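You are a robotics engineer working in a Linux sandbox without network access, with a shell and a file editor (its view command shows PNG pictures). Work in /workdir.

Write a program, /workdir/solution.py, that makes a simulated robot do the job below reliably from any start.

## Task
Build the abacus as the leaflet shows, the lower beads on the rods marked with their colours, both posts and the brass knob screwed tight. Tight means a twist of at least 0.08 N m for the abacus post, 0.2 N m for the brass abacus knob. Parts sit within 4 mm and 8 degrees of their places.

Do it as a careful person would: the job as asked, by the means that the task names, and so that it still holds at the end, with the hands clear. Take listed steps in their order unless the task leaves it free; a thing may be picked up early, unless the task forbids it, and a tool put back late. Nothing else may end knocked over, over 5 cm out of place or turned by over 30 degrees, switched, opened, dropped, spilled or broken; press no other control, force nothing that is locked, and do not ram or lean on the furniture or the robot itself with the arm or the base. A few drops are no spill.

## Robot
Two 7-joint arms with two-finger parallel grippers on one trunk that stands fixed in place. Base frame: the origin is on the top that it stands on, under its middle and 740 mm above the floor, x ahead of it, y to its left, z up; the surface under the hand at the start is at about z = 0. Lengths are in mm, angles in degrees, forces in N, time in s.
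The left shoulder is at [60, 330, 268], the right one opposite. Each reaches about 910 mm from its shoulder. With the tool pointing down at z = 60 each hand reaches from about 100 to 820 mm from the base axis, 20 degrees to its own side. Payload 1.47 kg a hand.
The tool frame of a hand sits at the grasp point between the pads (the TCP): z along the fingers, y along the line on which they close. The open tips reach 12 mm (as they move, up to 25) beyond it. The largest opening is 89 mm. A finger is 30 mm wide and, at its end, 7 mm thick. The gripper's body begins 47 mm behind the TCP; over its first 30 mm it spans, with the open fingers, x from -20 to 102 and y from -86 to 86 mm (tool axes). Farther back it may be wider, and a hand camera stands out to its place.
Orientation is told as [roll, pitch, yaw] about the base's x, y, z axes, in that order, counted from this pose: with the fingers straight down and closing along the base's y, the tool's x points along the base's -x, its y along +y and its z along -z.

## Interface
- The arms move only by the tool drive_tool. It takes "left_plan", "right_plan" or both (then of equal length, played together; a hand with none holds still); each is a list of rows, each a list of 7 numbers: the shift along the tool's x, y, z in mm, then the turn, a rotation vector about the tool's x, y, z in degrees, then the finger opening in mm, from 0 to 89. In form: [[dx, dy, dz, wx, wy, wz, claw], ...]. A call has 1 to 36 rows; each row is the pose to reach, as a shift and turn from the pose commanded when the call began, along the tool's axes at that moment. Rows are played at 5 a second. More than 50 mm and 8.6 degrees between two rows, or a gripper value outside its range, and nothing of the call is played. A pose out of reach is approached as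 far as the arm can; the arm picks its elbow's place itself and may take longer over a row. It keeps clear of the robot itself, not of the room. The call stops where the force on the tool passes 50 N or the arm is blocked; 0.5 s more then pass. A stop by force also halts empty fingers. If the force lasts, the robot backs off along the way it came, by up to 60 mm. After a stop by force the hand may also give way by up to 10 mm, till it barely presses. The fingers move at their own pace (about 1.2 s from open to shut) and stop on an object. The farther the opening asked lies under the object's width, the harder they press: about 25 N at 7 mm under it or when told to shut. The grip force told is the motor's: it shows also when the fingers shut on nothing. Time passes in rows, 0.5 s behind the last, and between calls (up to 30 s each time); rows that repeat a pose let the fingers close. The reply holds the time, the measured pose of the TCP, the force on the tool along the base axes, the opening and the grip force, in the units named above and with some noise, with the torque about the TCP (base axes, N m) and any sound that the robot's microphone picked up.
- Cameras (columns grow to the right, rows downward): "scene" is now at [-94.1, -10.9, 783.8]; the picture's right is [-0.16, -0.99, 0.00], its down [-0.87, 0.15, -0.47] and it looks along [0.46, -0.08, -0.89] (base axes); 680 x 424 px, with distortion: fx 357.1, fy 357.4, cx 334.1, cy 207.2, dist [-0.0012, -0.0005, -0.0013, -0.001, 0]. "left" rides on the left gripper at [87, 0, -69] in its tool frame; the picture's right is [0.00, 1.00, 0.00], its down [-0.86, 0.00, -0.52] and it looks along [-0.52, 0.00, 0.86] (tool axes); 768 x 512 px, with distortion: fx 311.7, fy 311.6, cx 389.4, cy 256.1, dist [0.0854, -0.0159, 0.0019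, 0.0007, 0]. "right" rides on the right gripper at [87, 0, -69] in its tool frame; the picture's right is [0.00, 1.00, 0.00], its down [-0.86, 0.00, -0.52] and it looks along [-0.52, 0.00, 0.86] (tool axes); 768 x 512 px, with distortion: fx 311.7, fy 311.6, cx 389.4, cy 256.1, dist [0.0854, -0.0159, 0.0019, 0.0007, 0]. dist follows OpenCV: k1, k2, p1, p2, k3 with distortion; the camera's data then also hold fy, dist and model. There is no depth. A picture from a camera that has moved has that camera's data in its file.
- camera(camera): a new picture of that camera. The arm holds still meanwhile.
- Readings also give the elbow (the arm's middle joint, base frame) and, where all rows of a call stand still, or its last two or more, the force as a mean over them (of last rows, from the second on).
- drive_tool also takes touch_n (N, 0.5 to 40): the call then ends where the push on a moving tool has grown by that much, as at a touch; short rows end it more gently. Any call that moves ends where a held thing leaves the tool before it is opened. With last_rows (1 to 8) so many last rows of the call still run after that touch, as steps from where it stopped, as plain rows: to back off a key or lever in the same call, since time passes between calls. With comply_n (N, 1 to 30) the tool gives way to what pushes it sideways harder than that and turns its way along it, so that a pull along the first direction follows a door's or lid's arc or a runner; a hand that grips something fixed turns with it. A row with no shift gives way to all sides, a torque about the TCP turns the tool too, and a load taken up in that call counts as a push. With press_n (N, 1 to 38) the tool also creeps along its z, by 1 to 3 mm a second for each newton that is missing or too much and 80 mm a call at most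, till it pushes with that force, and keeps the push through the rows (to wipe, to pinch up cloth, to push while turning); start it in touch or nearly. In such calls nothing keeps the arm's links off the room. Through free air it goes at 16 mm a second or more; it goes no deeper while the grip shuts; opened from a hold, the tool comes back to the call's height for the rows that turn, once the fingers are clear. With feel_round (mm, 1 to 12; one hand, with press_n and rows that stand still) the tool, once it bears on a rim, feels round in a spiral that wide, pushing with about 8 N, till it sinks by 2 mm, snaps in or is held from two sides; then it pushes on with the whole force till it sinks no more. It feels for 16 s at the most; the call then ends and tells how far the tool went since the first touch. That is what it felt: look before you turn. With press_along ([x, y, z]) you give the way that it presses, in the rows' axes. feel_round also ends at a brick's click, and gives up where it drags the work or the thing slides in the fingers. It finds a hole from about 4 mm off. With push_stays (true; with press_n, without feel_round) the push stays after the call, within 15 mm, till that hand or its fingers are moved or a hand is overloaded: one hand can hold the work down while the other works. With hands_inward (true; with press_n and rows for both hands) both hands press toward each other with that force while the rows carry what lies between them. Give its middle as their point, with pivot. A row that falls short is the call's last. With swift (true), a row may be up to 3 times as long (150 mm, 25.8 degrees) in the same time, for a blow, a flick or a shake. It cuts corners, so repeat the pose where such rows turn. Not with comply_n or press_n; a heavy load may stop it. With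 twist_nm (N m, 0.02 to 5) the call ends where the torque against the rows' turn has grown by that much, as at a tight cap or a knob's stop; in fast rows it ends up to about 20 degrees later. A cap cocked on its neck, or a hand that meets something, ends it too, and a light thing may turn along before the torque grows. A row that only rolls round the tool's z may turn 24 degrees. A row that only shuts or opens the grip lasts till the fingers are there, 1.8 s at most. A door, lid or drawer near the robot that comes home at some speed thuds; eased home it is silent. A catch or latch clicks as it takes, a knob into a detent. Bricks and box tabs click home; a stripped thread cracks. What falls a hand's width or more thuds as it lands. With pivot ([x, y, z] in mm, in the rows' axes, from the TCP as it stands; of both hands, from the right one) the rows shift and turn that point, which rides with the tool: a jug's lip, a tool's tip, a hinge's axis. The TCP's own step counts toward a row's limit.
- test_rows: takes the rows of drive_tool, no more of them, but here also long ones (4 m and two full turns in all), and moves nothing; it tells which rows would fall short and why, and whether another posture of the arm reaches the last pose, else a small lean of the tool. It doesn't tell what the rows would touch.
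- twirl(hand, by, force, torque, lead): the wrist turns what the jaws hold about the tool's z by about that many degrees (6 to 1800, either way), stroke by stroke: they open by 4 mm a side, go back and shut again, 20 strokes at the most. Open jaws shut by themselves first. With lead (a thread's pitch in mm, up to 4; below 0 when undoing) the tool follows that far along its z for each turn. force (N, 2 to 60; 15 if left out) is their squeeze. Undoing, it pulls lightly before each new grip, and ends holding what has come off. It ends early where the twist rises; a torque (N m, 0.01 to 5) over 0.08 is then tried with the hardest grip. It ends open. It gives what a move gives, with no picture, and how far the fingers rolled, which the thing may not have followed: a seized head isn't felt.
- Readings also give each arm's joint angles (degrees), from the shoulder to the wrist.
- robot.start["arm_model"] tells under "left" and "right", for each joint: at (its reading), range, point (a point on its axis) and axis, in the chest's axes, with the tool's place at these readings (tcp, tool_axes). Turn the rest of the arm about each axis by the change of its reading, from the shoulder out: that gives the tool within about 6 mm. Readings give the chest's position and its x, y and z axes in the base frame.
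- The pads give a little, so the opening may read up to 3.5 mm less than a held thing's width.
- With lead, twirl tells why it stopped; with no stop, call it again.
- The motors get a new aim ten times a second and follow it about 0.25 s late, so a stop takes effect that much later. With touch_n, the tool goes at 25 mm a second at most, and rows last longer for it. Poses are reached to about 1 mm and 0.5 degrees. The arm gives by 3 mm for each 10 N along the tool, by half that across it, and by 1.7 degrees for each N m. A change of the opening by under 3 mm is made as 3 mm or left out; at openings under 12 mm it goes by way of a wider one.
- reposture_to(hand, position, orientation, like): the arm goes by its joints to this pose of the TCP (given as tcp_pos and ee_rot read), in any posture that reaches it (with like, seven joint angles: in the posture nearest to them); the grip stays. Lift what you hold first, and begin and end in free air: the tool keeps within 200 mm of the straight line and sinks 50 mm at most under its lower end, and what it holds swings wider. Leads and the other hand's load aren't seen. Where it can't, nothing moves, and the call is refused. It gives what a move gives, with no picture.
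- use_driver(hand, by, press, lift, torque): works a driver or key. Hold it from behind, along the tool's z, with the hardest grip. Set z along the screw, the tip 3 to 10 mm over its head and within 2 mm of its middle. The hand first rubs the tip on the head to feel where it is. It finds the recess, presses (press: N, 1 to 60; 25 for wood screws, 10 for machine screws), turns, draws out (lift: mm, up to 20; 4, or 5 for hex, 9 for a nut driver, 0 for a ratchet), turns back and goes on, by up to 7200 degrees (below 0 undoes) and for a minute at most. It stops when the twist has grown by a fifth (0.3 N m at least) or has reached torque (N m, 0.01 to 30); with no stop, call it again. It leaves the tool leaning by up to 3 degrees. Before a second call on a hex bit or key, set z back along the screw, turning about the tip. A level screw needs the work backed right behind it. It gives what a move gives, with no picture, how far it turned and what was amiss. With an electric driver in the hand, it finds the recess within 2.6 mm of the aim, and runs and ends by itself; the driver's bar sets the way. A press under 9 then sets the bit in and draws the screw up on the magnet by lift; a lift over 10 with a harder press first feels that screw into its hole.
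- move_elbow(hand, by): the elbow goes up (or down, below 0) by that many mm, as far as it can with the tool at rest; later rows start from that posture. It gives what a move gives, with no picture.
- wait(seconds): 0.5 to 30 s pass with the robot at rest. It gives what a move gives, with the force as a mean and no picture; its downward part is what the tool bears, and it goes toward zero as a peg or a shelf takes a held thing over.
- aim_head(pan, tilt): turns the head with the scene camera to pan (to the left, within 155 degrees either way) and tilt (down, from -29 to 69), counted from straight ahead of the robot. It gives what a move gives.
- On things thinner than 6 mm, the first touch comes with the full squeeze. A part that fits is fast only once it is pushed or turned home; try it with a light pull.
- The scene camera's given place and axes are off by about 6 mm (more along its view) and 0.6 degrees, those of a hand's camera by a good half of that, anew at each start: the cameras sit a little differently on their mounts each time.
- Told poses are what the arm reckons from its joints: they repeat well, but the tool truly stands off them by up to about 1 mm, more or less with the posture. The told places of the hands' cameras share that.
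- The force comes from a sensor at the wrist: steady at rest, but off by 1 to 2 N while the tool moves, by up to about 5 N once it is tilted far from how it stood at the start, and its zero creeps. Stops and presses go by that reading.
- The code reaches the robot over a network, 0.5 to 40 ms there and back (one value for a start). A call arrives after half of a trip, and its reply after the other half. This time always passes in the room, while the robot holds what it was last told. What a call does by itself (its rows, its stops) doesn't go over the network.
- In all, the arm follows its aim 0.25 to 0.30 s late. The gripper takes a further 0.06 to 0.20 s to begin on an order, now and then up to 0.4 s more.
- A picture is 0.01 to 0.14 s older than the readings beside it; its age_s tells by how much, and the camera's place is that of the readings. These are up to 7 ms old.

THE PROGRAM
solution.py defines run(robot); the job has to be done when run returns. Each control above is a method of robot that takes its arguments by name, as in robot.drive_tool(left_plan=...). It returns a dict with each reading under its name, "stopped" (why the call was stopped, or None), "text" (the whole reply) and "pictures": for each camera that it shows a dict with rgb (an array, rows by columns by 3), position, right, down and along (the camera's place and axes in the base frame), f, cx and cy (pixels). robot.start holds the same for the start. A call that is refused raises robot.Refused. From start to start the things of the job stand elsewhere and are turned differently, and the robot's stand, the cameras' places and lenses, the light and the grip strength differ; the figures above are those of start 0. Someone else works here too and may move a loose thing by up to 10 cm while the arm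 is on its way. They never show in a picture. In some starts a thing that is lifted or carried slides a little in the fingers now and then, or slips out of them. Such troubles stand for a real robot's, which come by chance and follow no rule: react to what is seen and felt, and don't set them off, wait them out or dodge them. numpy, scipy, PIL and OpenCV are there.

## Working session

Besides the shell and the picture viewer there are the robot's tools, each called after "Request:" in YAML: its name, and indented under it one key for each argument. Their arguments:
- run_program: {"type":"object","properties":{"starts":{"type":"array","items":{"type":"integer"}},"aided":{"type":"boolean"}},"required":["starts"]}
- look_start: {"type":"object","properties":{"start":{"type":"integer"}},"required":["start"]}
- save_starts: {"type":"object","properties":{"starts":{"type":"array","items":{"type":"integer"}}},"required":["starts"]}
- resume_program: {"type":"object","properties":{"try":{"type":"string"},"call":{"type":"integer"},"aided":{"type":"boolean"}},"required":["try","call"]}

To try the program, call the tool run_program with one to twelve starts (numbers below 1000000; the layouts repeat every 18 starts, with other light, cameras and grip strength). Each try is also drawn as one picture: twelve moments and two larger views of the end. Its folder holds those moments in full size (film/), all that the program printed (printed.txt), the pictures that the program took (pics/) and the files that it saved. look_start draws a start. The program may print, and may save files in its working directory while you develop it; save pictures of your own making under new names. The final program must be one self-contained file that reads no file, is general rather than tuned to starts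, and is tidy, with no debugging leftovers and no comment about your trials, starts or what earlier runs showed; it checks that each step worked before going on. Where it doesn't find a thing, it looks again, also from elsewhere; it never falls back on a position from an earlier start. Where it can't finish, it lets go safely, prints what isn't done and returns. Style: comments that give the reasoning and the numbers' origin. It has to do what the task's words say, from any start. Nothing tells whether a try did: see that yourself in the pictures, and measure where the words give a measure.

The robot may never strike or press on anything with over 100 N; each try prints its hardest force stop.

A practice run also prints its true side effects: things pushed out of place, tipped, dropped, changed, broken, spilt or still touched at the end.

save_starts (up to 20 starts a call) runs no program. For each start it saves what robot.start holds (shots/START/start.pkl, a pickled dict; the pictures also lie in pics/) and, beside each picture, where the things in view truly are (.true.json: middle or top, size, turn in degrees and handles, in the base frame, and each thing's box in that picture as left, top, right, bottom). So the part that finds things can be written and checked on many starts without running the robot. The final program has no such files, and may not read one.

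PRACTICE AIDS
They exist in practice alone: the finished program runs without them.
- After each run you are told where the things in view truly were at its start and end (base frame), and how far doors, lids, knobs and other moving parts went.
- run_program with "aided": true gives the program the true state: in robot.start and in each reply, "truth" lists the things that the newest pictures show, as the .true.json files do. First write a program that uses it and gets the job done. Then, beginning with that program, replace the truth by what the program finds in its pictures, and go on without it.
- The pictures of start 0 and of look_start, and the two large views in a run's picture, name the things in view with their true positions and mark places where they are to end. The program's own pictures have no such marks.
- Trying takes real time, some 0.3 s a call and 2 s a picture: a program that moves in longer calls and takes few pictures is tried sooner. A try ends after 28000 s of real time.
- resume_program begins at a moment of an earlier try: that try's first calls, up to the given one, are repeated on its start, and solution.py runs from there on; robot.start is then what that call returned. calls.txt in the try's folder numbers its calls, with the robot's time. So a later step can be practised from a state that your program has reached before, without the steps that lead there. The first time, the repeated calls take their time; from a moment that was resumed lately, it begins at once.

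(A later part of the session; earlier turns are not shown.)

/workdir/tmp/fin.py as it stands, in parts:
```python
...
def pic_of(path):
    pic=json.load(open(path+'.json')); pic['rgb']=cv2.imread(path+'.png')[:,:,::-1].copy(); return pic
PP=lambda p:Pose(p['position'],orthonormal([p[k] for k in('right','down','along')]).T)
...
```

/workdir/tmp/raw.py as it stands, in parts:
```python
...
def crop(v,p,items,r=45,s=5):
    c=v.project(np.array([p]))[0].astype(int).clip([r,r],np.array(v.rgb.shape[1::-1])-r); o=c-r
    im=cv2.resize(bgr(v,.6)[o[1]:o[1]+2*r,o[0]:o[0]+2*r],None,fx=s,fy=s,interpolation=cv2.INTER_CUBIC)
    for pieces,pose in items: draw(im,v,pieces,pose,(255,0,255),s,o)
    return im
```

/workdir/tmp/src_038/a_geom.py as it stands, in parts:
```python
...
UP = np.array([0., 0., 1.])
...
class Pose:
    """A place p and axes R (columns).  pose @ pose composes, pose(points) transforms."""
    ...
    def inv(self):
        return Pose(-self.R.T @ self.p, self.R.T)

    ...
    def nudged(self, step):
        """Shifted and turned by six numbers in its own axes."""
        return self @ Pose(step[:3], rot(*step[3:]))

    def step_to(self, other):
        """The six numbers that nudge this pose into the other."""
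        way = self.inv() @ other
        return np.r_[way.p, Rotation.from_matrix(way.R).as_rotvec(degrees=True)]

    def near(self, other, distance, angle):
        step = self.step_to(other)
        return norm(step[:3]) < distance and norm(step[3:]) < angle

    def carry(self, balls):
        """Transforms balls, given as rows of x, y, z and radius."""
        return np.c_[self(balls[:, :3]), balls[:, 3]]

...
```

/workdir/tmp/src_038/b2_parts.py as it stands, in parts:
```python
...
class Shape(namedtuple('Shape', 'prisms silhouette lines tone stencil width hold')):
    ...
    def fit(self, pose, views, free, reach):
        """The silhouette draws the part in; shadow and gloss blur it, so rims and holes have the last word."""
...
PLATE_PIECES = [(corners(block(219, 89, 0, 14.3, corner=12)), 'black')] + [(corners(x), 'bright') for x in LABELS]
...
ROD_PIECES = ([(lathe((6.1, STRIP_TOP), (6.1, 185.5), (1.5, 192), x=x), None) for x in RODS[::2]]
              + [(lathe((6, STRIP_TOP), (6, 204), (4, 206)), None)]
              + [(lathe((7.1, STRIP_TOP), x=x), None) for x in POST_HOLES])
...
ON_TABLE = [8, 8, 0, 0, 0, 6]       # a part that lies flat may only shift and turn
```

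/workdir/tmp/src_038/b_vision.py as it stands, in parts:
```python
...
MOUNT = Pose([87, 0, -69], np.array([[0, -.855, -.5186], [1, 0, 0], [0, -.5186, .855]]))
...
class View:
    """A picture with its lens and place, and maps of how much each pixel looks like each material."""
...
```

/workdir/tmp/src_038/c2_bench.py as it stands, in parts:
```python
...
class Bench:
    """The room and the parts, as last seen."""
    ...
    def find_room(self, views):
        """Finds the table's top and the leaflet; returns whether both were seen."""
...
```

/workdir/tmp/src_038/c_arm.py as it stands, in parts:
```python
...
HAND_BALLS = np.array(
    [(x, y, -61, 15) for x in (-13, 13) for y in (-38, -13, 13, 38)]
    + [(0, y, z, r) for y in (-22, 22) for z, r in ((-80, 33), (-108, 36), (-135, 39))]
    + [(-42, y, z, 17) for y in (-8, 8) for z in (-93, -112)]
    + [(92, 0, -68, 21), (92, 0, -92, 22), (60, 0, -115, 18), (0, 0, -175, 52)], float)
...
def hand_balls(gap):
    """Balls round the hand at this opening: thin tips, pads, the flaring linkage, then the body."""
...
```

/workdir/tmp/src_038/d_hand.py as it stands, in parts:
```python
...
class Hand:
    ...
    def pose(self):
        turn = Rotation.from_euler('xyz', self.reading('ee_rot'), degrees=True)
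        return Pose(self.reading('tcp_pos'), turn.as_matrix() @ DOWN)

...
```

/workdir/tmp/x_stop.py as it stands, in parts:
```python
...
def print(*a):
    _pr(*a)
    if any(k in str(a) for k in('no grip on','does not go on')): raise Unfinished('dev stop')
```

Request:
run_program:
  starts: [112,113,114,115,116,117,118,119,120,121,122,123]

```text
start 112: the program ran to its end; ended at 1384 s after 789 calls; force stops 0; side effects: none; picture: runs/038_start112/film.png
truly, at the start (base frame, mm): toy abacus base middle [328.0, -121.0, 103.0], turned -164.0 degrees; green abacus bead middle [353.0, 81.0, 10.0], turned -5.0 degrees; green abacus bead middle [436.0, 63.0, 10.0], turned -40.0 degrees; green abacus bead middle [155.0, -323.0, 10.0], turned 129.0 degrees; green abacus bead middle [56.0, 78.0, 10.0], turned 5.0 degrees; yellow abacus bead middle [157.0, -218.0, 10.0], turned 73.0 degrees; yellow abacus bead middle [507.0, -160.0, 10.0], turned 86.0 degrees; yellow abacus bead middle [628.0, -344.0, 10.0], turned -18.0 degrees; yellow abacus bead middle [191.0, 191.0, 10.0], turned -169.0 degrees; blue abacus bead middle [409.0, -4.0, 10.0], turned -2.0 degrees; blue abacus bead middle [185.0, 50.0, 10.0], turned 28.0 degrees; blue abacus bead middle [495.0, -53.0, 10.0], turned -36.0 degrees; red abacus bead middle [242.0, -249.0, 10.0], turned 4.0 degrees; red abacus bead middle [526.0, 33.0, 10.0], turned 78.0 degrees; red abacus bead middle [373.0, 326.0, 10.0], turned 68.0 degrees; white abacus beam middle [473.0, 208.0, 6.0], turned 16.0 degrees
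truly, at the end (base frame, mm): toy abacus base middle [328.0, -122.0, 103.0], turned -163.0 degrees; green abacus bead middle [371.0, -109.0, 62.0], turned -2.0 degrees; green abacus bead middle [370.0, -110.0, 42.0], turned 24.0 degrees; green abacus bead middle [370.0, -109.0, 102.0], turned 70.0 degrees; green abacus bead middle [371.0, -109.0, 82.0], turned -31.0 degrees; yellow abacus bead middle [329.0, -122.0, 102.0], turned 83.0 degrees; yellow abacus bead middle [329.0, -121.0, 42.0], turned 87.0 degrees; yellow abacus bead middle [329.0, -121.0, 62.0], turned 87.0 degrees; yellow abacus bead middle [328.0, -122.0, 82.0], turned -139.0 degrees; blue abacus bead middle [286.0, -135.0, 82.0], turned 26.0 degrees; blue abacus bead middle [286.0, -134.0, 102.0], turned 104.0 degrees; blue abacus bead middle [286.0, -134.0, 62.0], turned -17.0 degrees; blue abacus bead middle [286.0, -134.0, 42.0], turned -44.0 degrees; red abacus bead middle [329.0, -121.0, 152.0], turned 8.0 degrees; red abacus bead middle [370.0, -109.0, 152.0], turned 5.0 degrees; red abacus bead middle [286.0, -135.0, 152.0], turned -65.0 degrees
Trying again: the fingers missed the green part
Trying again: stopped in row 7 (right hand): the held thing left the tool; the commanded pose is now the measured one
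Trying again: stopped in row 7 (right hand): the held thing left the tool; the commanded pose is now the measured one
The abacus is built.

start 113: the program ran to its end; ended at 1349 s after 773 calls; force stops 0; side effects: none; picture: runs/038_start113/film.png
truly, at the start (base frame, mm): toy abacus base middle [297.0, -86.0, 103.0], turned -91.0 degrees; green abacus bead middle [180.0, -2.0, 10.0], turned 47.0 degrees; green abacus bead middle [118.0, -121.0, 10.0], turned 133.0 degrees; green abacus bead middle [203.0, -337.0, 10.0], turned -102.0 degrees; green abacus bead middle [435.0, -13.0, 10.0], turned 56.0 degrees; yellow abacus bead middle [163.0, -200.0, 10.0], turned 12.0 degrees; yellow abacus bead middle [386.0, -418.0, 10.0], turned 78.0 degrees; yellow abacus bead middle [347.0, 140.0, 10.0], turned -41.0 degrees; blue abacus bead middle [357.0, 78.0, 10.0], turned -78.0 degrees; blue abacus bead middle [135.0, -267.0, 10.0], turned 145.0 degrees; blue abacus bead middle [156.0, 195.0, 10.0], turned 118.0 degrees; blue abacus bead middle [87.0, 45.0, 10.0], turned -179.0 degrees; red abacus bead middle [477.0, -383.0, 10.0], turned 89.0 degrees; red abacus bead middle [257.0, 102.0, 10.0], turned 85.0 degrees; red abacus bead middle [251.0, 157.0, 10.0], turned -10.0 degrees; white abacus beam middle [426.0, -182.0, 6.0], turned 86.0 degrees
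truly, at the end (base frame, mm): toy abacus base middle [296.0, -86.0, 103.0], turned -90.0 degrees; green abacus bead middle [296.0, -43.0, 62.0], turned 28.0 degrees; green abacus bead middle [296.0, -43.0, 82.0], turned 176.0 degrees; green abacus bead middle [296.0, -43.0, 102.0], turned 118.0 degrees; green abacus bead middle [296.0, -42.0, 42.0], turned 69.0 degrees; yellow abacus bead middle [297.0, -86.0, 82.0], turned -93.0 degrees; yellow abacus bead middle [296.0, -86.0, 102.0], turned 67.0 degrees; yellow abacus bead middle [297.0, -87.0, 62.0], turned 108.0 degrees; yellow abacus bead middle [296.0, -87.0, 42.0], turned -72.0 degrees; blue abacus bead middle [295.0, -130.0, 42.0], turned -90.0 degrees; blue abacus bead middle [296.0, -130.0, 102.0], turned 135.0 degrees; blue abacus bead middle [295.0, -131.0, 62.0], turned 87.0 degrees; blue abacus bead middle [296.0, -130.0, 82.0], turned 69.0 degrees; red abacus bead middle [296.0, -131.0, 152.0], turned -162.0 degrees; red abacus bead middle [297.0, -43.0, 152.0], turned 69.0 degrees; red abacus bead middle [296.0, -87.0, 152.0], turned 17.0 degrees
The abacus is built.

start 114: the program ran to its end; ended at 127 s after 87 calls; force stops 0; side effects: none; picture: runs/038_start114/film.png
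truly, at the start (base frame, mm): toy abacus base middle [344.0, -197.0, 103.0], turned -88.0 degrees; green abacus bead middle [218.0, 40.0, 10.0], turned 148.0 degrees; green abacus bead middle [469.0, -95.0, 10.0], turned -148.0 degrees; green abacus bead middle [482.0, -351.0, 10.0], turned -16.0 degrees; green abacus bead middle [94.0, -2.0, 10.0], turned -37.0 degrees; yellow abacus bead middle [207.0, -341.0, 10.0], turned -118.0 degrees; yellow abacus bead middle [571.0, -523.0, 10.0], turned 50.0 degrees; yellow abacus bead middle [184.0, -100.0, 10.0], turned 120.0 degrees; yellow abacus bead middle [169.0, 115.0, 10.0], turned 62.0 degrees; blue abacus bead middle [236.0, -175.0, 10.0], turned -163.0 degrees; blue abacus bead middle [112.0, -188.0, 10.0], turned 129.0 degrees; blue abacus bead middle [286.0, -22.0, 10.0], turned 23.0 degrees; blue abacus bead middle [372.0, -5.0, 10.0], turned 85.0 degrees; red abacus bead middle [205.0, -577.0, 10.0], turned 61.0 degrees; red abacus bead middle [294.0, 253.0, 10.0], turned -36.0 degrees; red abacus bead middle [305.0, 190.0, 10.0], turned 175.0 degrees
truly, at the end (base frame, mm): toy abacus base middle [344.0, -197.0, 103.0], turned -88.0 degrees; green abacus bead middle [218.0, 40.0, 10.0], turned 148.0 degrees; green abacus bead middle [469.0, -95.0, 10.0], turned -148.0 degrees; green abacus bead middle [482.0, -351.0, 10.0], turned -16.0 degrees; green abacus bead middle [94.0, -2.0, 10.0], turned -37.0 degrees; yellow abacus bead middle [207.0, -341.0, 10.0], turned -118.0 degrees; yellow abacus bead middle [571.0, -523.0, 10.0], turned 50.0 degrees; yellow abacus bead middle [184.0, -100.0, 10.0], turned 120.0 degrees; yellow abacus bead middle [169.0, 115.0, 10.0], turned 62.0 degrees; blue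 abacus bead middle [236.0, -175.0, 10.0], turned -163.0 degrees; blue abacus bead middle [112.0, -188.0, 10.0], turned 129.0 degrees; blue abacus bead middle [286.0, -22.0, 10.0], turned 23.0 degrees; blue abacus bead middle [372.0, -5.0, 10.0], turned 85.0 degrees; red abacus bead middle [205.0, -577.0, 10.0], turned 61.0 degrees; red abacus bead middle [294.0, 253.0, 10.0], turned -36.0 degrees; red abacus bead middle [305.0, 190.0, 10.0], turned 175.0 degrees
Stopped: no hand gets a good look at the base. Not mounted: everything.

start 115: the program ran to its end; ended at 1152 s after 648 calls; force stops 0; side effects: none; picture: runs/038_start115/film.png
truly, at the start (base frame, mm): toy abacus base middle [407.0, -99.0, 103.0], turned -89.0 degrees; green abacus bead middle [231.0, 121.0, 10.0], turned -27.0 degrees; green abacus bead middle [550.0, 220.0, 10.0], turned 109.0 degrees; green abacus bead middle [78.0, -142.0, 10.0], turned -130.0 degrees; green abacus bead middle [75.0, 118.0, 10.0], turned 19.0 degrees; yellow abacus bead middle [312.0, -267.0, 10.0], turned 87.0 degrees; yellow abacus bead middle [387.0, 71.0, 10.0], turned -24.0 degrees; yellow abacus bead middle [227.0, -9.0, 10.0], turned 100.0 degrees; yellow abacus bead middle [367.0, 160.0, 10.0], turned 45.0 degrees; blue abacus bead middle [555.0, 18.0, 10.0], turned -76.0 degrees; blue abacus bead middle [638.0, -309.0, 10.0], turned 47.0 degrees; blue abacus bead middle [224.0, 336.0, 10.0], turned -107.0 degrees; blue abacus bead middle [286.0, -140.0, 10.0], turned -162.0 degrees; red abacus bead middle [543.0, -100.0, 10.0], turned 66.0 degrees; red abacus bead middle [166.0, 213.0, 10.0], turned -161.0 degrees; red abacus bead middle [250.0, 195.0, 10.0], turned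 118.0 degrees
truly, at the end (base frame, mm): toy abacus base middle [406.0, -99.0, 103.0], turned -89.0 degrees; green abacus bead middle [405.0, -55.0, 42.0], turned 33.0 degrees; green abacus bead middle [405.0, -55.0, 62.0], turned -4.0 degrees; green abacus bead middle [405.0, -55.0, 102.0], turned 174.0 degrees; green abacus bead middle [406.0, -55.0, 82.0], turned -23.0 degrees; yellow abacus bead middle [406.0, -99.0, 42.0], turned 91.0 degrees; yellow abacus bead middle [406.0, -99.0, 62.0], turned -23.0 degrees; yellow abacus bead middle [406.0, -99.0, 82.0], turned 57.0 degrees; yellow abacus bead middle [407.0, -99.0, 102.0], turned -31.0 degrees; blue abacus bead middle [408.0, -144.0, 82.0], turned 7.0 degrees; blue abacus bead middle [408.0, -144.0, 62.0], turned 12.0 degrees; blue abacus bead middle [408.0, -144.0, 102.0], turned 115.0 degrees; blue abacus bead middle [408.0, -143.0, 42.0], turned 165.0 degrees; red abacus bead middle [406.0, -99.0, 152.0], turned 90.0 degrees; red abacus bead middle [408.0, -143.0, 152.0], turned 93.0 degrees; red abacus bead middle [405.0, -55.0, 152.0], turned 76.0 degrees
The abacus is built.

start 116: the program ran to its end; ended at 1303 s after 744 calls; force stops 0; side effects: none; picture: runs/038_start116/film.png
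truly, at the start (base frame, mm): toy abacus base middle [436.0, -206.0, 103.0], turned -94.0 degrees; green abacus bead middle [547.0, -232.0, 10.0], turned 116.0 degrees; green abacus bead middle [295.0, -306.0, 10.0], turned 138.0 degrees; green abacus bead middle [357.0, -53.0, 10.0], turned 96.0 degrees; yellow abacus bead middle [523.0, -586.0, 10.0], turned -21.0 degrees; yellow abacus bead middle [254.0, -374.0, 10.0], turned 34.0 degrees; yellow abacus bead middle [178.0, -392.0, 10.0], turned 135.0 degrees; yellow abacus bead middle [118.0, 58.0, 10.0], turned -67.0 degrees; blue abacus bead middle [273.0, -50.0, 10.0], turned -98.0 degrees; blue abacus bead middle [233.0, -255.0, 10.0], turned 175.0 degrees; blue abacus bead middle [319.0, 16.0, 10.0], turned 171.0 degrees; blue abacus bead middle [246.0, -110.0, 10.0], turned -6.0 degrees; red abacus bead middle [338.0, -175.0, 10.0], turned 30.0 degrees; red abacus bead middle [528.0, -47.0, 10.0], turned -5.0 degrees; red abacus bead middle [537.0, -158.0, 10.0], turned 153.0 degrees; white abacus beam middle [469.0, 67.0, 6.0], turned -92.0 degrees
truly, at the end (base frame, mm): toy abacus base middle [435.0, -206.0, 103.0], turned -93.0 degrees; green abacus bead middle [438.0, -161.0, 102.0], turned 143.0 degrees; green abacus bead middle [438.0, -162.0, 62.0], turned 56.0 degrees; green abacus bead middle [438.0, -162.0, 82.0], turned -180.0 degrees; green abacus bead middle [438.0, -162.0, 42.0], turned 177.0 degrees; yellow abacus bead middle [435.0, -205.0, 42.0], turned -74.0 degrees; yellow abacus bead middle [435.0, -206.0, 82.0], turned 114.0 degrees; yellow abacus bead middle [436.0, -205.0, 102.0], turned 93.0 degrees; yellow abacus bead middle [436.0, -206.0, 62.0], turned -37.0 degrees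; blue abacus bead middle [433.0, -249.0, 82.0], turned 153.0 degrees; blue abacus bead middle [432.0, -250.0, 102.0], turned -159.0 degrees; blue abacus bead middle [433.0, -249.0, 62.0], turned 55.0 degrees; blue abacus bead middle [433.0, -249.0, 42.0], turned -5.0 degrees; red abacus bead middle [433.0, -250.0, 152.0], turned 54.0 degrees; red abacus bead middle [436.0, -205.0, 152.0], turned -34.0 degrees; red abacus bead middle [438.0, -162.0, 152.0], turned 140.0 degrees
Trying again: the fingers missed the red part
Trying again: stopped in row 5 (right hand): the held thing left the tool; the commanded pose is now the measured one
The abacus is built.

start 117: the program ran to its end; ended at 1266 s after 724 calls; force stops 0; side effects: none; picture: runs/038_start117/film.png
truly, at the start (base frame, mm): toy abacus base middle [457.0, 389.0, 103.0], turned 180.0 degrees; green abacus bead middle [544.0, 211.0, 10.0], turned -62.0 degrees; green abacus bead middle [230.0, 217.0, 10.0], turned -163.0 degrees; green abacus bead middle [327.0, 174.0, 10.0], turned 90.0 degrees; green abacus bead middle [308.0, 512.0, 10.0], turned 116.0 degrees; yellow abacus bead middle [393.0, -232.0, 10.0], turned 169.0 degrees; yellow abacus bead middle [96.0, -57.0, 10.0], turned 31.0 degrees; yellow abacus bead middle [289.0, 70.0, 10.0], turned -68.0 degrees; yellow abacus bead middle [215.0, 294.0, 10.0], turned -127.0 degrees; blue abacus bead middle [525.0, 53.0, 10.0], turned -1.0 degrees; blue abacus bead middle [474.0, 248.0, 10.0], turned 86.0 degrees; blue abacus bead middle [396.0, 201.0, 10.0], turned -9.0 degrees; red abacus bead middle [148.0, 48.0, 10.0], turned -23.0 degrees; red abacus bead middle [418.0, 588.0, 10.0], turned 157.0 degrees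; red abacus bead middle [225.0, 557.0, 10.0], turned 144.0 degrees; white abacus beam middle [522.0, 613.0, 6.0], turned 115.0 degrees
truly, at the end (base frame, mm): toy abacus base middle [457.0, 389.0, 103.0], turned 180.0 degrees; green abacus bead middle [501.0, 389.0, 42.0], turned -34.0 degrees; green abacus bead middle [501.0, 389.0, 102.0], turned -135.0 degrees; green abacus bead middle [501.0, 389.0, 62.0], turned 150.0 degrees; green abacus bead middle [501.0, 389.0, 82.0], turned 81.0 degrees; yellow abacus bead middle [456.0, 390.0, 62.0], turned -119.0 degrees; yellow abacus bead middle [457.0, 389.0, 102.0], turned 111.0 degrees; yellow abacus bead middle [456.0, 389.0, 42.0], turned 13.0 degrees; yellow abacus bead middle [457.0, 389.0, 82.0], turned -28.0 degrees; blue abacus bead middle [413.0, 390.0, 102.0], turned -28.0 degrees; blue abacus bead middle [412.0, 390.0, 42.0], turned 75.0 degrees; blue abacus bead middle [413.0, 389.0, 62.0], turned 124.0 degrees; blue abacus bead middle [413.0, 390.0, 82.0], turned 45.0 degrees; red abacus bead middle [413.0, 390.0, 152.0], turned 81.0 degrees; red abacus bead middle [501.0, 389.0, 152.0], turned 71.0 degrees; red abacus bead middle [457.0, 389.0, 152.0], turned 112.0 degrees
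The abacus is built.

start 118: the program ran to its end; ended at 1150 s after 661 calls; force stops 0; side effects: none; picture: runs/038_start118/film.png
truly, at the start (base frame, mm): toy abacus base middle [417.0, 26.0, 103.0], turned -85.0 degrees; green abacus bead middle [232.0, 293.0, 10.0], turned -24.0 degrees; green abacus bead middle [122.0, 125.0, 10.0], turned 169.0 degrees; green abacus bead middle [305.0, -366.0, 10.0], turned -146.0 degrees; green abacus bead middle [304.0, 252.0, 10.0], turned -34.0 degrees; yellow abacus bead middle [520.0, -91.0, 10.0], turned 60.0 degrees; yellow abacus bead middle [186.0, 141.0, 10.0], turned -23.0 degrees; yellow abacus bead middle [62.0, -207.0, 10.0], turned -19.0 degrees; yellow abacus bead middle [257.0, 411.0, 10.0], turned -60.0 degrees; blue abacus bead middle [420.0, 296.0, 10.0], turned -160.0 degrees; blue abacus bead middle [300.0, -288.0, 10.0], turned -156.0 degrees; blue abacus bead middle [443.0, 406.0, 10.0], turned 97.0 degrees; blue abacus bead middle [142.0, 228.0, 10.0], turned 179.0 degrees; red abacus bead middle [210.0, -83.0, 10.0], turned 105.0 degrees; red abacus bead middle [311.0, 1.0, 10.0], turned 8.0 degrees; red abacus bead middle [516.0, 138.0, 10.0], turned -129.0 degrees
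truly, at the end (base frame, mm): toy abacus base middle [417.0, 26.0, 103.0], turned -85.0 degrees; green abacus bead middle [414.0, 70.0, 102.0], turned -50.0 degrees; green abacus bead middle [413.0, 70.0, 62.0], turned 97.0 degrees; green abacus bead middle [414.0, 70.0, 82.0], turned -135.0 degrees; green abacus bead middle [413.0, 70.0, 42.0], turned -53.0 degrees; yellow abacus bead middle [417.0, 26.0, 42.0], turned 43.0 degrees; yellow abacus bead middle [418.0, 27.0, 62.0], turned -52.0 degrees; yellow abacus bead middle [418.0, 26.0, 102.0], turned -71.0 degrees; yellow abacus bead middle [417.0, 26.0, 82.0], turned -179.0 degrees; blue abacus bead middle [421.0, -18.0, 62.0], turned 116.0 degrees; blue abacus bead middle [421.0, -18.0, 42.0], turned 164.0 degrees; blue abacus bead middle [421.0, -18.0, 82.0], turned 52.0 degrees; blue abacus bead middle [421.0, -17.0, 102.0], turned 88.0 degrees; red abacus bead middle [422.0, -18.0, 152.0], turned 81.0 degrees; red abacus bead middle [414.0, 70.0, 152.0], turned -13.0 degrees; red abacus bead middle [418.0, 26.0, 152.0], turned 175.0 degrees
Trying again: stopped in row 5 (right hand): the held thing left the tool; the commanded pose is now the measured one
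The abacus is built.

start 119: the program ran to its end; ended at 1180 s after 659 calls; force stops 0; side effects: none; picture: runs/038_start119/film.png
truly, at the start (base frame, mm): toy abacus base middle [410.0, -80.0, 103.0], turned -90.0 degrees; green abacus bead middle [545.0, 43.0, 10.0], turned -4.0 degrees; green abacus bead middle [535.0, 239.0, 10.0], turned -81.0 degrees; green abacus bead middle [321.0, -409.0, 10.0], turned 152.0 degrees; green abacus bead middle [327.0, -114.0, 10.0], turned 21.0 degrees; yellow abacus bead middle [507.0, -257.0, 10.0], turned -27.0 degrees; yellow abacus bead middle [473.0, -504.0, 10.0], turned 49.0 degrees; yellow abacus bead middle [183.0, -334.0, 10.0], turned -101.0 degrees; yellow abacus bead middle [174.0, 111.0, 10.0], turned 115.0 degrees; blue abacus bead middle [315.0, 70.0, 10.0], turned 128.0 degrees; blue abacus bead middle [227.0, -95.0, 10.0], turned -156.0 degrees; blue abacus bead middle [319.0, 264.0, 10.0], turned -106.0 degrees; blue abacus bead middle [469.0, 324.0, 10.0], turned -66.0 degrees; red abacus bead middle [242.0, 40.0, 10.0], turned -68.0 degrees; red abacus bead middle [371.0, 144.0, 10.0], turned 17.0 degrees; red abacus bead middle [547.0, 149.0, 10.0], turned 133.0 degrees
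truly, at the end (base frame, mm): toy abacus base middle [409.0, -81.0, 103.0], turned -90.0 degrees; green abacus bead middle [409.0, -36.0, 82.0], turned 17.0 degrees; green abacus bead middle [409.0, -36.0, 62.0], turned -63.0 degrees; green abacus bead middle [409.0, -36.0, 42.0], turned -171.0 degrees; green abacus bead middle [409.0, -36.0, 102.0], turned -59.0 degrees; yellow abacus bead middle [409.0, -80.0, 42.0], turned -13.0 degrees; yellow abacus bead middle [409.0, -81.0, 82.0], turned 132.0 degrees; yellow abacus bead middle [408.0, -81.0, 102.0], turned 40.0 degrees; yellow abacus bead middle [409.0, -80.0, 62.0], turned 77.0 degrees; blue abacus bead middle [409.0, -125.0, 42.0], turned 151.0 degrees; blue abacus bead middle [409.0, -125.0, 62.0], turned -101.0 degrees; blue abacus bead middle [409.0, -125.0, 82.0], turned -174.0 degrees; blue abacus bead middle [409.0, -125.0, 102.0], turned -97.0 degrees; red abacus bead middle [409.0, -80.0, 152.0], turned -95.0 degrees; red abacus bead middle [409.0, -37.0, 152.0], turned 30.0 degrees; red abacus bead middle [410.0, -125.0, 152.0], turned -151.0 degrees
The abacus is built.

start 120: the program ran to its end; ended at 1194 s after 679 calls; force stops 0; side effects: none; picture: runs/038_start120/film.png
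truly, at the start (base frame, mm): toy abacus base middle [410.0, -80.0, 103.0], turned -90.0 degrees; green abacus bead middle [535.0, -139.0, 10.0], turned 175.0 degrees; green abacus bead middle [354.0, 202.0, 10.0], turned -17.0 degrees; green abacus bead middle [408.0, -404.0, 10.0], turned 106.0 degrees; green abacus bead middle [177.0, 263.0, 10.0], turned -91.0 degrees; yellow abacus bead middle [295.0, -155.0, 10.0], turned 4.0 degrees; yellow abacus bead middle [205.0, -427.0, 10.0], turned 81.0 degrees; yellow abacus bead middle [218.0, -173.0, 10.0], turned -172.0 degrees; yellow abacus bead middle [545.0, 166.0, 10.0], turned 82.0 degrees; blue abacus bead middle [429.0, 114.0, 10.0], turned 19.0 degrees; blue abacus bead middle [316.0, -310.0, 10.0], turned 63.0 degrees; blue abacus bead middle [170.0, 164.0, 10.0], turned 172.0 degrees; blue abacus bead middle [327.0, 49.0, 10.0], turned 21.0 degrees; red abacus bead middle [447.0, -237.0, 10.0], turned 169.0 degrees; red abacus bead middle [341.0, 292.0, 10.0], turned 41.0 degrees; red abacus bead middle [265.0, 309.0, 10.0], turned 98.0 degrees
truly, at the end (base frame, mm): toy abacus base middle [410.0, -80.0, 103.0], turned -90.0 degrees; green abacus bead middle [409.0, -37.0, 82.0], turned -113.0 degrees; green abacus bead middle [409.0, -37.0, 62.0], turned -47.0 degrees; green abacus bead middle [410.0, -36.0, 42.0], turned 165.0 degrees; green abacus bead middle [409.0, -37.0, 102.0], turned -119.0 degrees; yellow abacus bead middle [410.0, -80.0, 42.0], turned 14.0 degrees; yellow abacus bead middle [410.0, -81.0, 102.0], turned 173.0 degrees; yellow abacus bead middle [410.0, -81.0, 62.0], turned -43.0 degrees; yellow abacus bead middle [409.0, -80.0, 82.0], turned 55.0 degrees; blue abacus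 bead middle [410.0, -125.0, 42.0], turned -9.0 degrees; blue abacus bead middle [410.0, -125.0, 82.0], turned 101.0 degrees; blue abacus bead middle [410.0, -124.0, 102.0], turned 80.0 degrees; blue abacus bead middle [410.0, -125.0, 62.0], turned 17.0 degrees; red abacus bead middle [410.0, -36.0, 152.0], turned -176.0 degrees; red abacus bead middle [410.0, -124.0, 152.0], turned -18.0 degrees; red abacus bead middle [410.0, -80.0, 152.0], turned 54.0 degrees
The abacus is built.

start 121: the program ran to its end; ended at 1386 s after 790 calls; force stops 0; side effects: none; picture: runs/038_start121/film.png
truly, at the start (base frame, mm): toy abacus base middle [344.0, -90.0, 103.0], turned -80.0 degrees; green abacus bead middle [120.0, -180.0, 10.0], turned 81.0 degrees; green abacus bead middle [42.0, -125.0, 10.0], turned -60.0 degrees; green abacus bead middle [380.0, -302.0, 10.0], turned 179.0 degrees; green abacus bead middle [85.0, 30.0, 10.0], turned 123.0 degrees; yellow abacus bead middle [55.0, -247.0, 10.0], turned 58.0 degrees; yellow abacus bead middle [222.0, 187.0, 10.0], turned 13.0 degrees; blue abacus bead middle [147.0, 135.0, 10.0], turned -14.0 degrees; blue abacus bead middle [219.0, 311.0, 10.0], turned -133.0 degrees; blue abacus bead middle [242.0, -115.0, 10.0], turned -171.0 degrees; red abacus bead middle [170.0, -104.0, 10.0], turned -137.0 degrees; red abacus bead middle [38.0, 133.0, 10.0], turned 126.0 degrees; red abacus bead middle [150.0, 62.0, 10.0], turned 153.0 degrees; white abacus beam middle [369.0, 137.0, 6.0], turned 98.0 degrees; black abacus rail middle [287.0, -341.0, 7.0], turned -90.0 degrees; abacus post middle [370.0, -360.0, 94.0], turned -90.0 degrees
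truly, at the end (base frame, mm): toy abacus base middle [344.0, -91.0, 103.0], turned -80.0 degrees; green abacus bead middle [336.0, -47.0, 82.0], turned 30.0 degrees; green abacus bead middle [336.0, -47.0, 62.0], turned 73.0 degrees; green abacus bead middle [335.0, -47.0, 42.0], turned -179.0 degrees; green abacus bead middle [336.0, -48.0, 102.0], turned 127.0 degrees; yellow abacus bead middle [344.0, -90.0, 82.0], turned 171.0 degrees; yellow abacus bead middle [344.0, -91.0, 102.0], turned 29.0 degrees; yellow abacus bead middle [343.0, -90.0, 62.0], turned 19.0 degrees; yellow abacus bead middle [343.0, -90.0, 42.0], turned 44.0 degrees; blue abacus bead middle [352.0, -133.0, 62.0], turned -71.0 degrees; blue abacus bead middle [352.0, -134.0, 102.0], turned 79.0 degrees; blue abacus bead middle [352.0, -133.0, 82.0], turned 87.0 degrees; blue abacus bead middle [352.0, -133.0, 42.0], turned 112.0 degrees; red abacus bead middle [344.0, -90.0, 152.0], turned -67.0 degrees; red abacus bead middle [352.0, -134.0, 152.0], turned 64.0 degrees; red abacus bead middle [337.0, -47.0, 152.0], turned 100.0 degrees
Trying another grip: no clear way for the right arm
Trying another grip: no clear way for the right arm
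Trying another grip: no clear way for the right arm
Trying another grip: no clear way for the right arm
The abacus is built.

start 122: the program ran to its end; ended at 1244 s after 740 calls; force stops 0; side effects: none; picture: runs/038_start122/film.png
truly, at the start (base frame, mm): toy abacus base middle [425.0, -165.0, 103.0], turned -89.0 degrees; green abacus bead middle [436.0, 156.0, 10.0], turned 73.0 degrees; green abacus bead middle [532.0, -261.0, 10.0], turned 169.0 degrees; green abacus bead middle [242.0, -188.0, 10.0], turned 118.0 degrees; green abacus bead middle [314.0, -37.0, 10.0], turned -82.0 degrees; yellow abacus bead middle [257.0, -265.0, 10.0], turned 161.0 degrees; yellow abacus bead middle [237.0, -496.0, 10.0], turned -162.0 degrees; yellow abacus bead middle [415.0, -316.0, 10.0], turned -178.0 degrees; yellow abacus bead middle [501.0, 36.0, 10.0], turned -167.0 degrees; blue abacus bead middle [237.0, -103.0, 10.0], turned -92.0 degrees; blue abacus bead middle [306.0, -199.0, 10.0], turned -168.0 degrees; blue abacus bead middle [166.0, -25.0, 10.0], turned 74.0 degrees; blue abacus bead middle [67.0, 88.0, 10.0], turned -175.0 degrees; red abacus bead middle [227.0, 19.0, 10.0], turned 106.0 degrees; red abacus bead middle [409.0, 39.0, 10.0], turned -171.0 degrees; white abacus beam middle [305.0, 209.0, 6.0], turned 85.0 degrees
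truly, at the end (base frame, mm): toy abacus base middle [424.0, -165.0, 103.0], turned -89.0 degrees; green abacus bead middle [423.0, -122.0, 82.0], turned 46.0 degrees; green abacus bead middle [423.0, -121.0, 102.0], turned -170.0 degrees; green abacus bead middle [423.0, -122.0, 62.0], turned 46.0 degrees; green abacus bead middle [423.0, -121.0, 42.0], turned -98.0 degrees; yellow abacus bead middle [424.0, -166.0, 62.0], turned 92.0 degrees; yellow abacus bead middle [424.0, -166.0, 82.0], turned -56.0 degrees; yellow abacus bead middle [424.0, -165.0, 102.0], turned -161.0 degrees; yellow abacus bead middle [424.0, -165.0, 42.0], turned 160.0 degrees; blue abacus bead middle [425.0, -210.0, 62.0], turned -141.0 degrees; blue abacus bead middle [425.0, -209.0, 42.0], turned 170.0 degrees; blue abacus bead middle [425.0, -210.0, 82.0], turned 62.0 degrees; blue abacus bead middle [426.0, -209.0, 102.0], turned 28.0 degrees; red abacus bead middle [426.0, -210.0, 152.0], turned -36.0 degrees; red abacus bead middle [425.0, -166.0, 152.0], turned -177.0 degrees; red abacus bead middle [423.0, -121.0, 152.0], turned 127.0 degrees
Trying again: the post part does not go on
The abacus is built.

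start 123: the program ran to its end; ended at 1185 s after 691 calls; force stops 0; side effects: none; picture: runs/038_start123/film.png
truly, at the start (base frame, mm): toy abacus base middle [388.0, -242.0, 103.0], turned 28.0 degrees; green abacus bead middle [403.0, -8.0, 10.0], turned 104.0 degrees; green abacus bead middle [327.0, -86.0, 10.0], turned 20.0 degrees; green abacus bead middle [451.0, -415.0, 10.0], turned -172.0 degrees; green abacus bead middle [348.0, 148.0, 10.0], turned 52.0 degrees; yellow abacus bead middle [166.0, -587.0, 10.0], turned 24.0 degrees; yellow abacus bead middle [230.0, -197.0, 10.0], turned -115.0 degrees; yellow abacus bead middle [221.0, -396.0, 10.0], turned 39.0 degrees; yellow abacus bead middle [401.0, -89.0, 10.0], turned 8.0 degrees; blue abacus bead middle [511.0, 178.0, 10.0], turned -18.0 degrees; blue abacus bead middle [431.0, -481.0, 10.0], turned 104.0 degrees; blue abacus bead middle [471.0, -17.0, 10.0], turned 11.0 degrees; blue abacus bead middle [229.0, -62.0, 10.0], turned 3.0 degrees; red abacus bead middle [238.0, -463.0, 10.0], turned -164.0 degrees; red abacus bead middle [255.0, 159.0, 10.0], turned -29.0 degrees; red abacus bead middle [335.0, 79.0, 10.0], turned 67.0 degrees
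truly, at the end (base frame, mm): toy abacus base middle [388.0, -241.0, 103.0], turned 29.0 degrees; green abacus bead middle [350.0, -263.0, 42.0], turned 70.0 degrees; green abacus bead middle [350.0, -262.0, 82.0], turned -69.0 degrees; green abacus bead middle [349.0, -263.0, 62.0], turned 165.0 degrees; green abacus bead middle [349.0, -262.0, 102.0], turned 36.0 degrees; yellow abacus bead middle [389.0, -241.0, 82.0], turned 150.0 degrees; yellow abacus bead middle [389.0, -242.0, 62.0], turned -146.0 degrees; yellow abacus bead middle [388.0, -242.0, 102.0], turned 52.0 degrees; yellow abacus bead middle [388.0, -241.0, 42.0], turned -32.0 degrees; blue abacus bead middle [427.0, -221.0, 102.0], turned -95.0 degrees; blue abacus bead middle [427.0, -220.0, 62.0], turned 100.0 degrees; blue abacus bead middle [427.0, -220.0, 42.0], turned -35.0 degrees; blue abacus bead middle [427.0, -220.0, 82.0], turned -101.0 degrees; red abacus bead middle [427.0, -220.0, 152.0], turned -152.0 degrees; red abacus bead middle [388.0, -241.0, 152.0], turned -32.0 degrees; red abacus bead middle [349.0, -262.0, 152.0], turned 47.0 degrees
The abacus is built.
```

```bash
cd /workdir && ls runs/038_start114/pics | grep png | tr '\n' ' '; cut -c1-100 runs/038_start114/calls.txt | tr '\n' ';' | cut -c1-2500; python3 - <<'E'
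import glob,cv2,numpy as np
fs=sorted(glob.glob('runs/038_start114/pics/*.png'))[3:23]
ims=[cv2.putText(cv2.resize(cv2.imread(f),(384,256),interpolation=cv2.INTER_AREA),f.split('/')[-1][:-4],(5,20),0,.6,(255,255,0),2) for f in fs]
while len(ims)%4: ims.append(ims[0]*0)
cv2.imwrite('tmp/o.png',np.vstack([np.hstack(ims[k:k+4]) for k in range(0,len(ims),4)]))
E
```

```text
000_left.png 000_right.png 000_scene.png 006_scene.png 009_scene.png 014_left.png 017_left.png 021_left.png 024_left.png 031_right.png 034_right.png 038_right.png 041_right.png 048_scene.png 051_scene.png 056_right.png 059_right.png 063_right.png 066_right.png 073_scene.png 076_scene.png 081_right.png 084_right.png 088_right.png 091_right.png 097_scene.png 100_scene.png 1 3.6 s reposture_to;2 7.4 s reposture_to;3 8.8 s aim_head;4 9.8 s wait;5 9.8 s camera;6 11.4 s aim_head;7 12.4 s wait;8 12.4 s camera;9 15.3 s reposture_to;10 18.7 s reposture_to;11 19.8 s wait;12 19.8 s camera;13 22.4 s reposture_to;14 23.4 s wait;15 23.4 s camera;16 26.0 s reposture_to;17 27.0 s wait;18 27.0 s camera;19 29.6 s reposture_to;20 30.6 s wait;21 30.7 s camera;22 34.3 s reposture_to;23 36.5 s reposture_to;24 40.0 s reposture_to;25 41.0 s wait;26 41.0 s camera;27 43.6 s reposture_to;28 44.6 s wait;29 44.7 s camera;30 47.3 s reposture_to;31 48.3 s wait;32 48.3 s camera;33 50.9 s reposture_to;34 51.9 s wait;35 51.9 s camera;36 55.4 s reposture_to;37 58.8 s reposture_to;38 60.3 s aim_head;39 61.3 s wait;40 61.3 s camera;41 62.9 s aim_head;42 63.9 s wait;43 63.9 s camera;44 66.4 s reposture_to;45 69.8 s reposture_to;46 70.8 s wait;47 70.8 s camera;48 73.4 s reposture_to;49 74.4 s wait;50 74.4 s camera;51 77.0 s reposture_to;52 78.0 s wait;53 78.0 s camera;54 80.6 s reposture_to;55 81.7 s wait;56 81.7 s camera;57 84.3 s reposture_to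;58 87.7 s reposture_to;59 89.2 s aim_head;60 90.2 s wait;61 90.2 s camera;62 91.8 s aim_head;63 92.8 s wait;64 92.8 s camera;65 95.4 s reposture_to;66 98.8 s reposture_to;67 99.8 s wait;68 99.8 s camera;69 102.4 s reposture_to;70 103.4 s wait;71 103.4 s camera;72 106.0 s reposture_to;73 107.0 s wait;74 107.0 s camera;75 109.6 s reposture_to;76 110.6 s wait;77 110.7 s camera;78 113.3 s reposture_to;79 116.7 s reposture_to;80 118.2 s aim_head;81 119.2 s wait;82 119.2 s camera;83 120.7 s aim_head;84 121.8 s wait;85 121.8 s camera;86 124.2 s reposture_to;87 127.3 s reposture_to;
```

View /workdir/tmp/o.png

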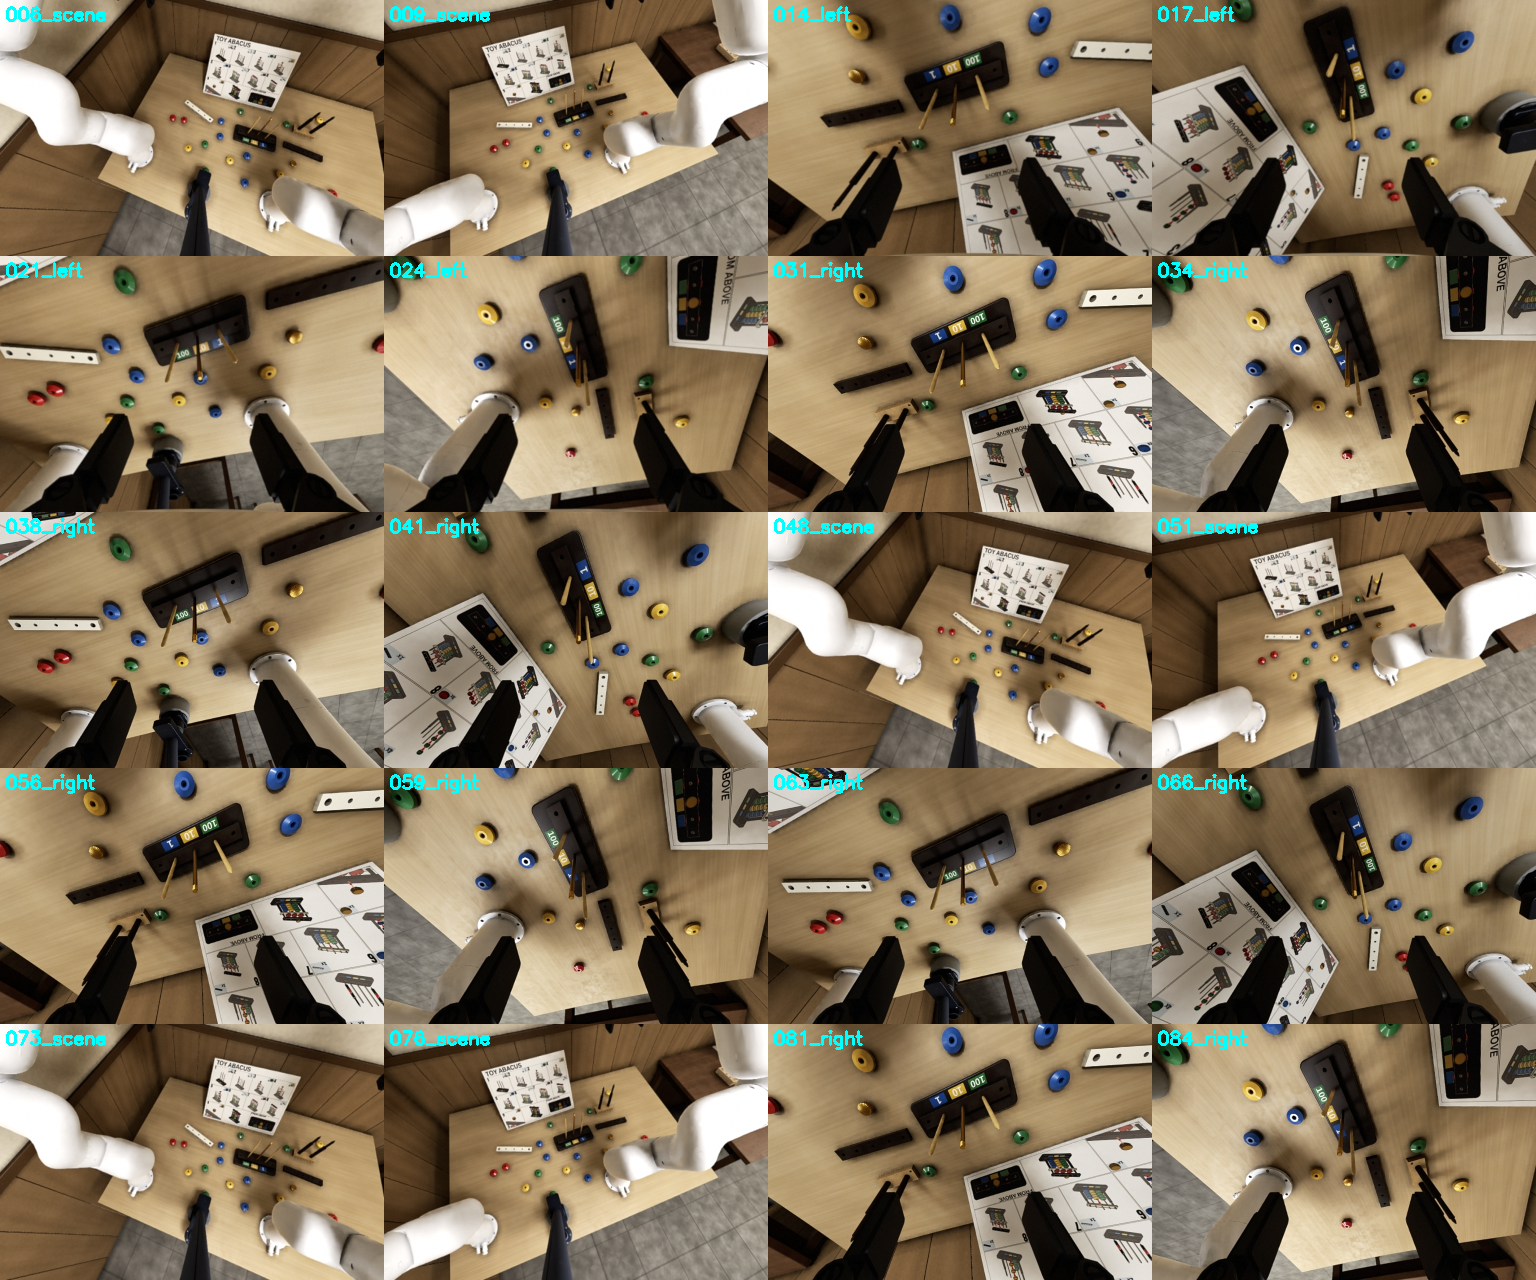

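```bash
cd /workdir && cat > tmp/t116.py <<'E'
exec(open('tmp/fin.py').read())
def views_for(d,ns,b):
    out=[]
    for n in ns:
        pic=pic_of(f'{d}/pics/{n}'); side=n.split('_')[1]
        if side=='scene': v=View(pic,b.table,np.array([[0,0,-900,1.]]))
        else:
            tool=PP(pic)@MOUNT.inv(); v=View(pic,b.table,tool.carry(hand_balls(89)[:-len(HAND_BALLS)])+[0,0,0,1.5],PP(pic),6.)
        v.rgb=pic['rgb'].astype(np.float32); out.append(v)
    return out
if sys.argv[0].endswith('t116.py'):
  d='runs/038_start114'; names=sorted(os.path.basename(f)[:-4] for f in glob.glob(d+'/pics/*.png'))
  b=Bench([CH[h].shoulder for h in('left','right')]); hv=views_for(d,names[3:5],b); b.find_room(hv); any(map(b.find_base,hv)); print('head',ps(b.base))
  for ns in (names[5:9],names[9:13],names[15:19],names[21:25]):
    views=views_for(d,ns,b); print(ns,any(map(b.find_base,views)),ps(b.base)); base=b.base; m=Pose()
    for pieces,reach in((PLATE_PIECES,10),(PLATE_PIECES+ROD_PIECES,5),(PLATE_PIECES+ROD_PIECES,3)):
        base,sup,step=fit(pieces,base,views,[5,5,0,0,0,3],reach,[4,4,8,.5,.5,.3]); m=m.nudged(step)
        for v in views: v.pose=v.pose.nudged(step); v.error=.5
        print('   ',ps(base),f'{sup:.2f}',Pose().step_to(m).round(2))
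    al=[fit(pieces,base,[v],ON_TABLE,3) for v in views]; print('   alone',[(base.step_to(p).round(1)[[0,1,5]].tolist(),round(s,2)) for p,s,_ in al])
    if ns==names[9:13]:
        ims=[crop(v,base.p+40*UP,[(pieces,base)],r=130,s=3) for v in views]; cv2.imwrite('tmp/o.png',np.vstack([np.hstack(ims[:2]),np.hstack(ims[2:])]))
    if sup>.5 and all(base.near(p,1,1) and s>.3 for p,s,_ in al): b.base=base
E
python3 tmp/t116.py
```

```text
head 344.6,-187.6,-88.8
['014_left', '017_left', '021_left', '024_left'] True 342.1,-199.8,-87.7
    342.5,-196.3,-87.6 0.79 [ 2.85 -1.4  -3.51 -0.37  0.13  0.  ]
    342.5,-196.4,-87.6 0.82 [ 1.96 -1.17 -3.64 -0.35  0.26  0.04]
    342.5,-196.4,-87.6 0.82 [ 1.92 -1.08 -3.63 -0.34  0.26  0.05]
   alone [([0.1, 0.2, -0.1], np.float64(0.91)), ([-0.0, -0.0, -0.0], np.float64(0.87)), ([0.1, -0.1, -0.1], np.float64(0.73)), ([-0.5, 0.1, 0.1], np.float64(0.76))]
['031_right', '034_right', '038_right', '041_right'] True 351.7,-198.3,-87.4
    347.9,-199.1,-87.4 0.50 [-1.29 -1.81  0.84  0.3  -0.13 -0.01]
    347.7,-199.0,-87.4 0.51 [-1.51 -2.79  0.57  0.17 -0.08  0.01]
    347.7,-199.0,-87.4 0.50 [-1.47 -2.88  0.48  0.15 -0.09  0.01]
   alone [([-0.0, 0.0, 0.0], np.float64(0.97)), ([0.0, -0.5, -0.4], np.float64(0.43)), ([0.7, 0.3, -0.1], np.float64(0.22)), ([0.8, -0.0, 0.0], np.float64(0.43))]
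['056_right', '059_right', '063_right', '066_right'] True 351.7,-198.3,-87.4
    348.1,-199.5,-87.4 0.50 [-1.   -1.85  0.93  0.26 -0.17 -0.03]
    348.0,-199.3,-87.4 0.49 [-0.99 -1.94  0.82  0.25 -0.16 -0.03]
    348.0,-199.3,-87.4 0.49 [-0.97 -1.93  0.82  0.26 -0.16 -0.03]
   alone [([0.0, 0.0, 0.0], np.float64(0.96)), ([0.1, -0.3, -0.3], np.float64(0.39)), ([-0.1, 0.1, 0.0], np.float64(0.25)), ([1.2, -0.1, 0.0], np.float64(0.4))]
['081_right', '084_right', '088_right', '091_right'] True 351.7,-198.3,-87.4
    348.0,-199.5,-87.4 0.49 [-0.94 -1.34  0.75  0.3  -0.17 -0.03]
    347.8,-199.3,-87.4 0.49 [-0.99 -1.73  0.5   0.26 -0.15 -0.03]
    347.8,-199.3,-87.4 0.49 [-1.01 -1.86  0.5   0.24 -0.14 -0.03]
   alone [([0.0, 0.0, 0.0], np.float64(0.95)), ([-0.1, -0.0, -0.3], np.float64(0.39)), ([-0.1, -0.0, 0.0], np.float64(0.24)), ([-0.0, -0.0, 0.0], np.float64(0.38))]
```

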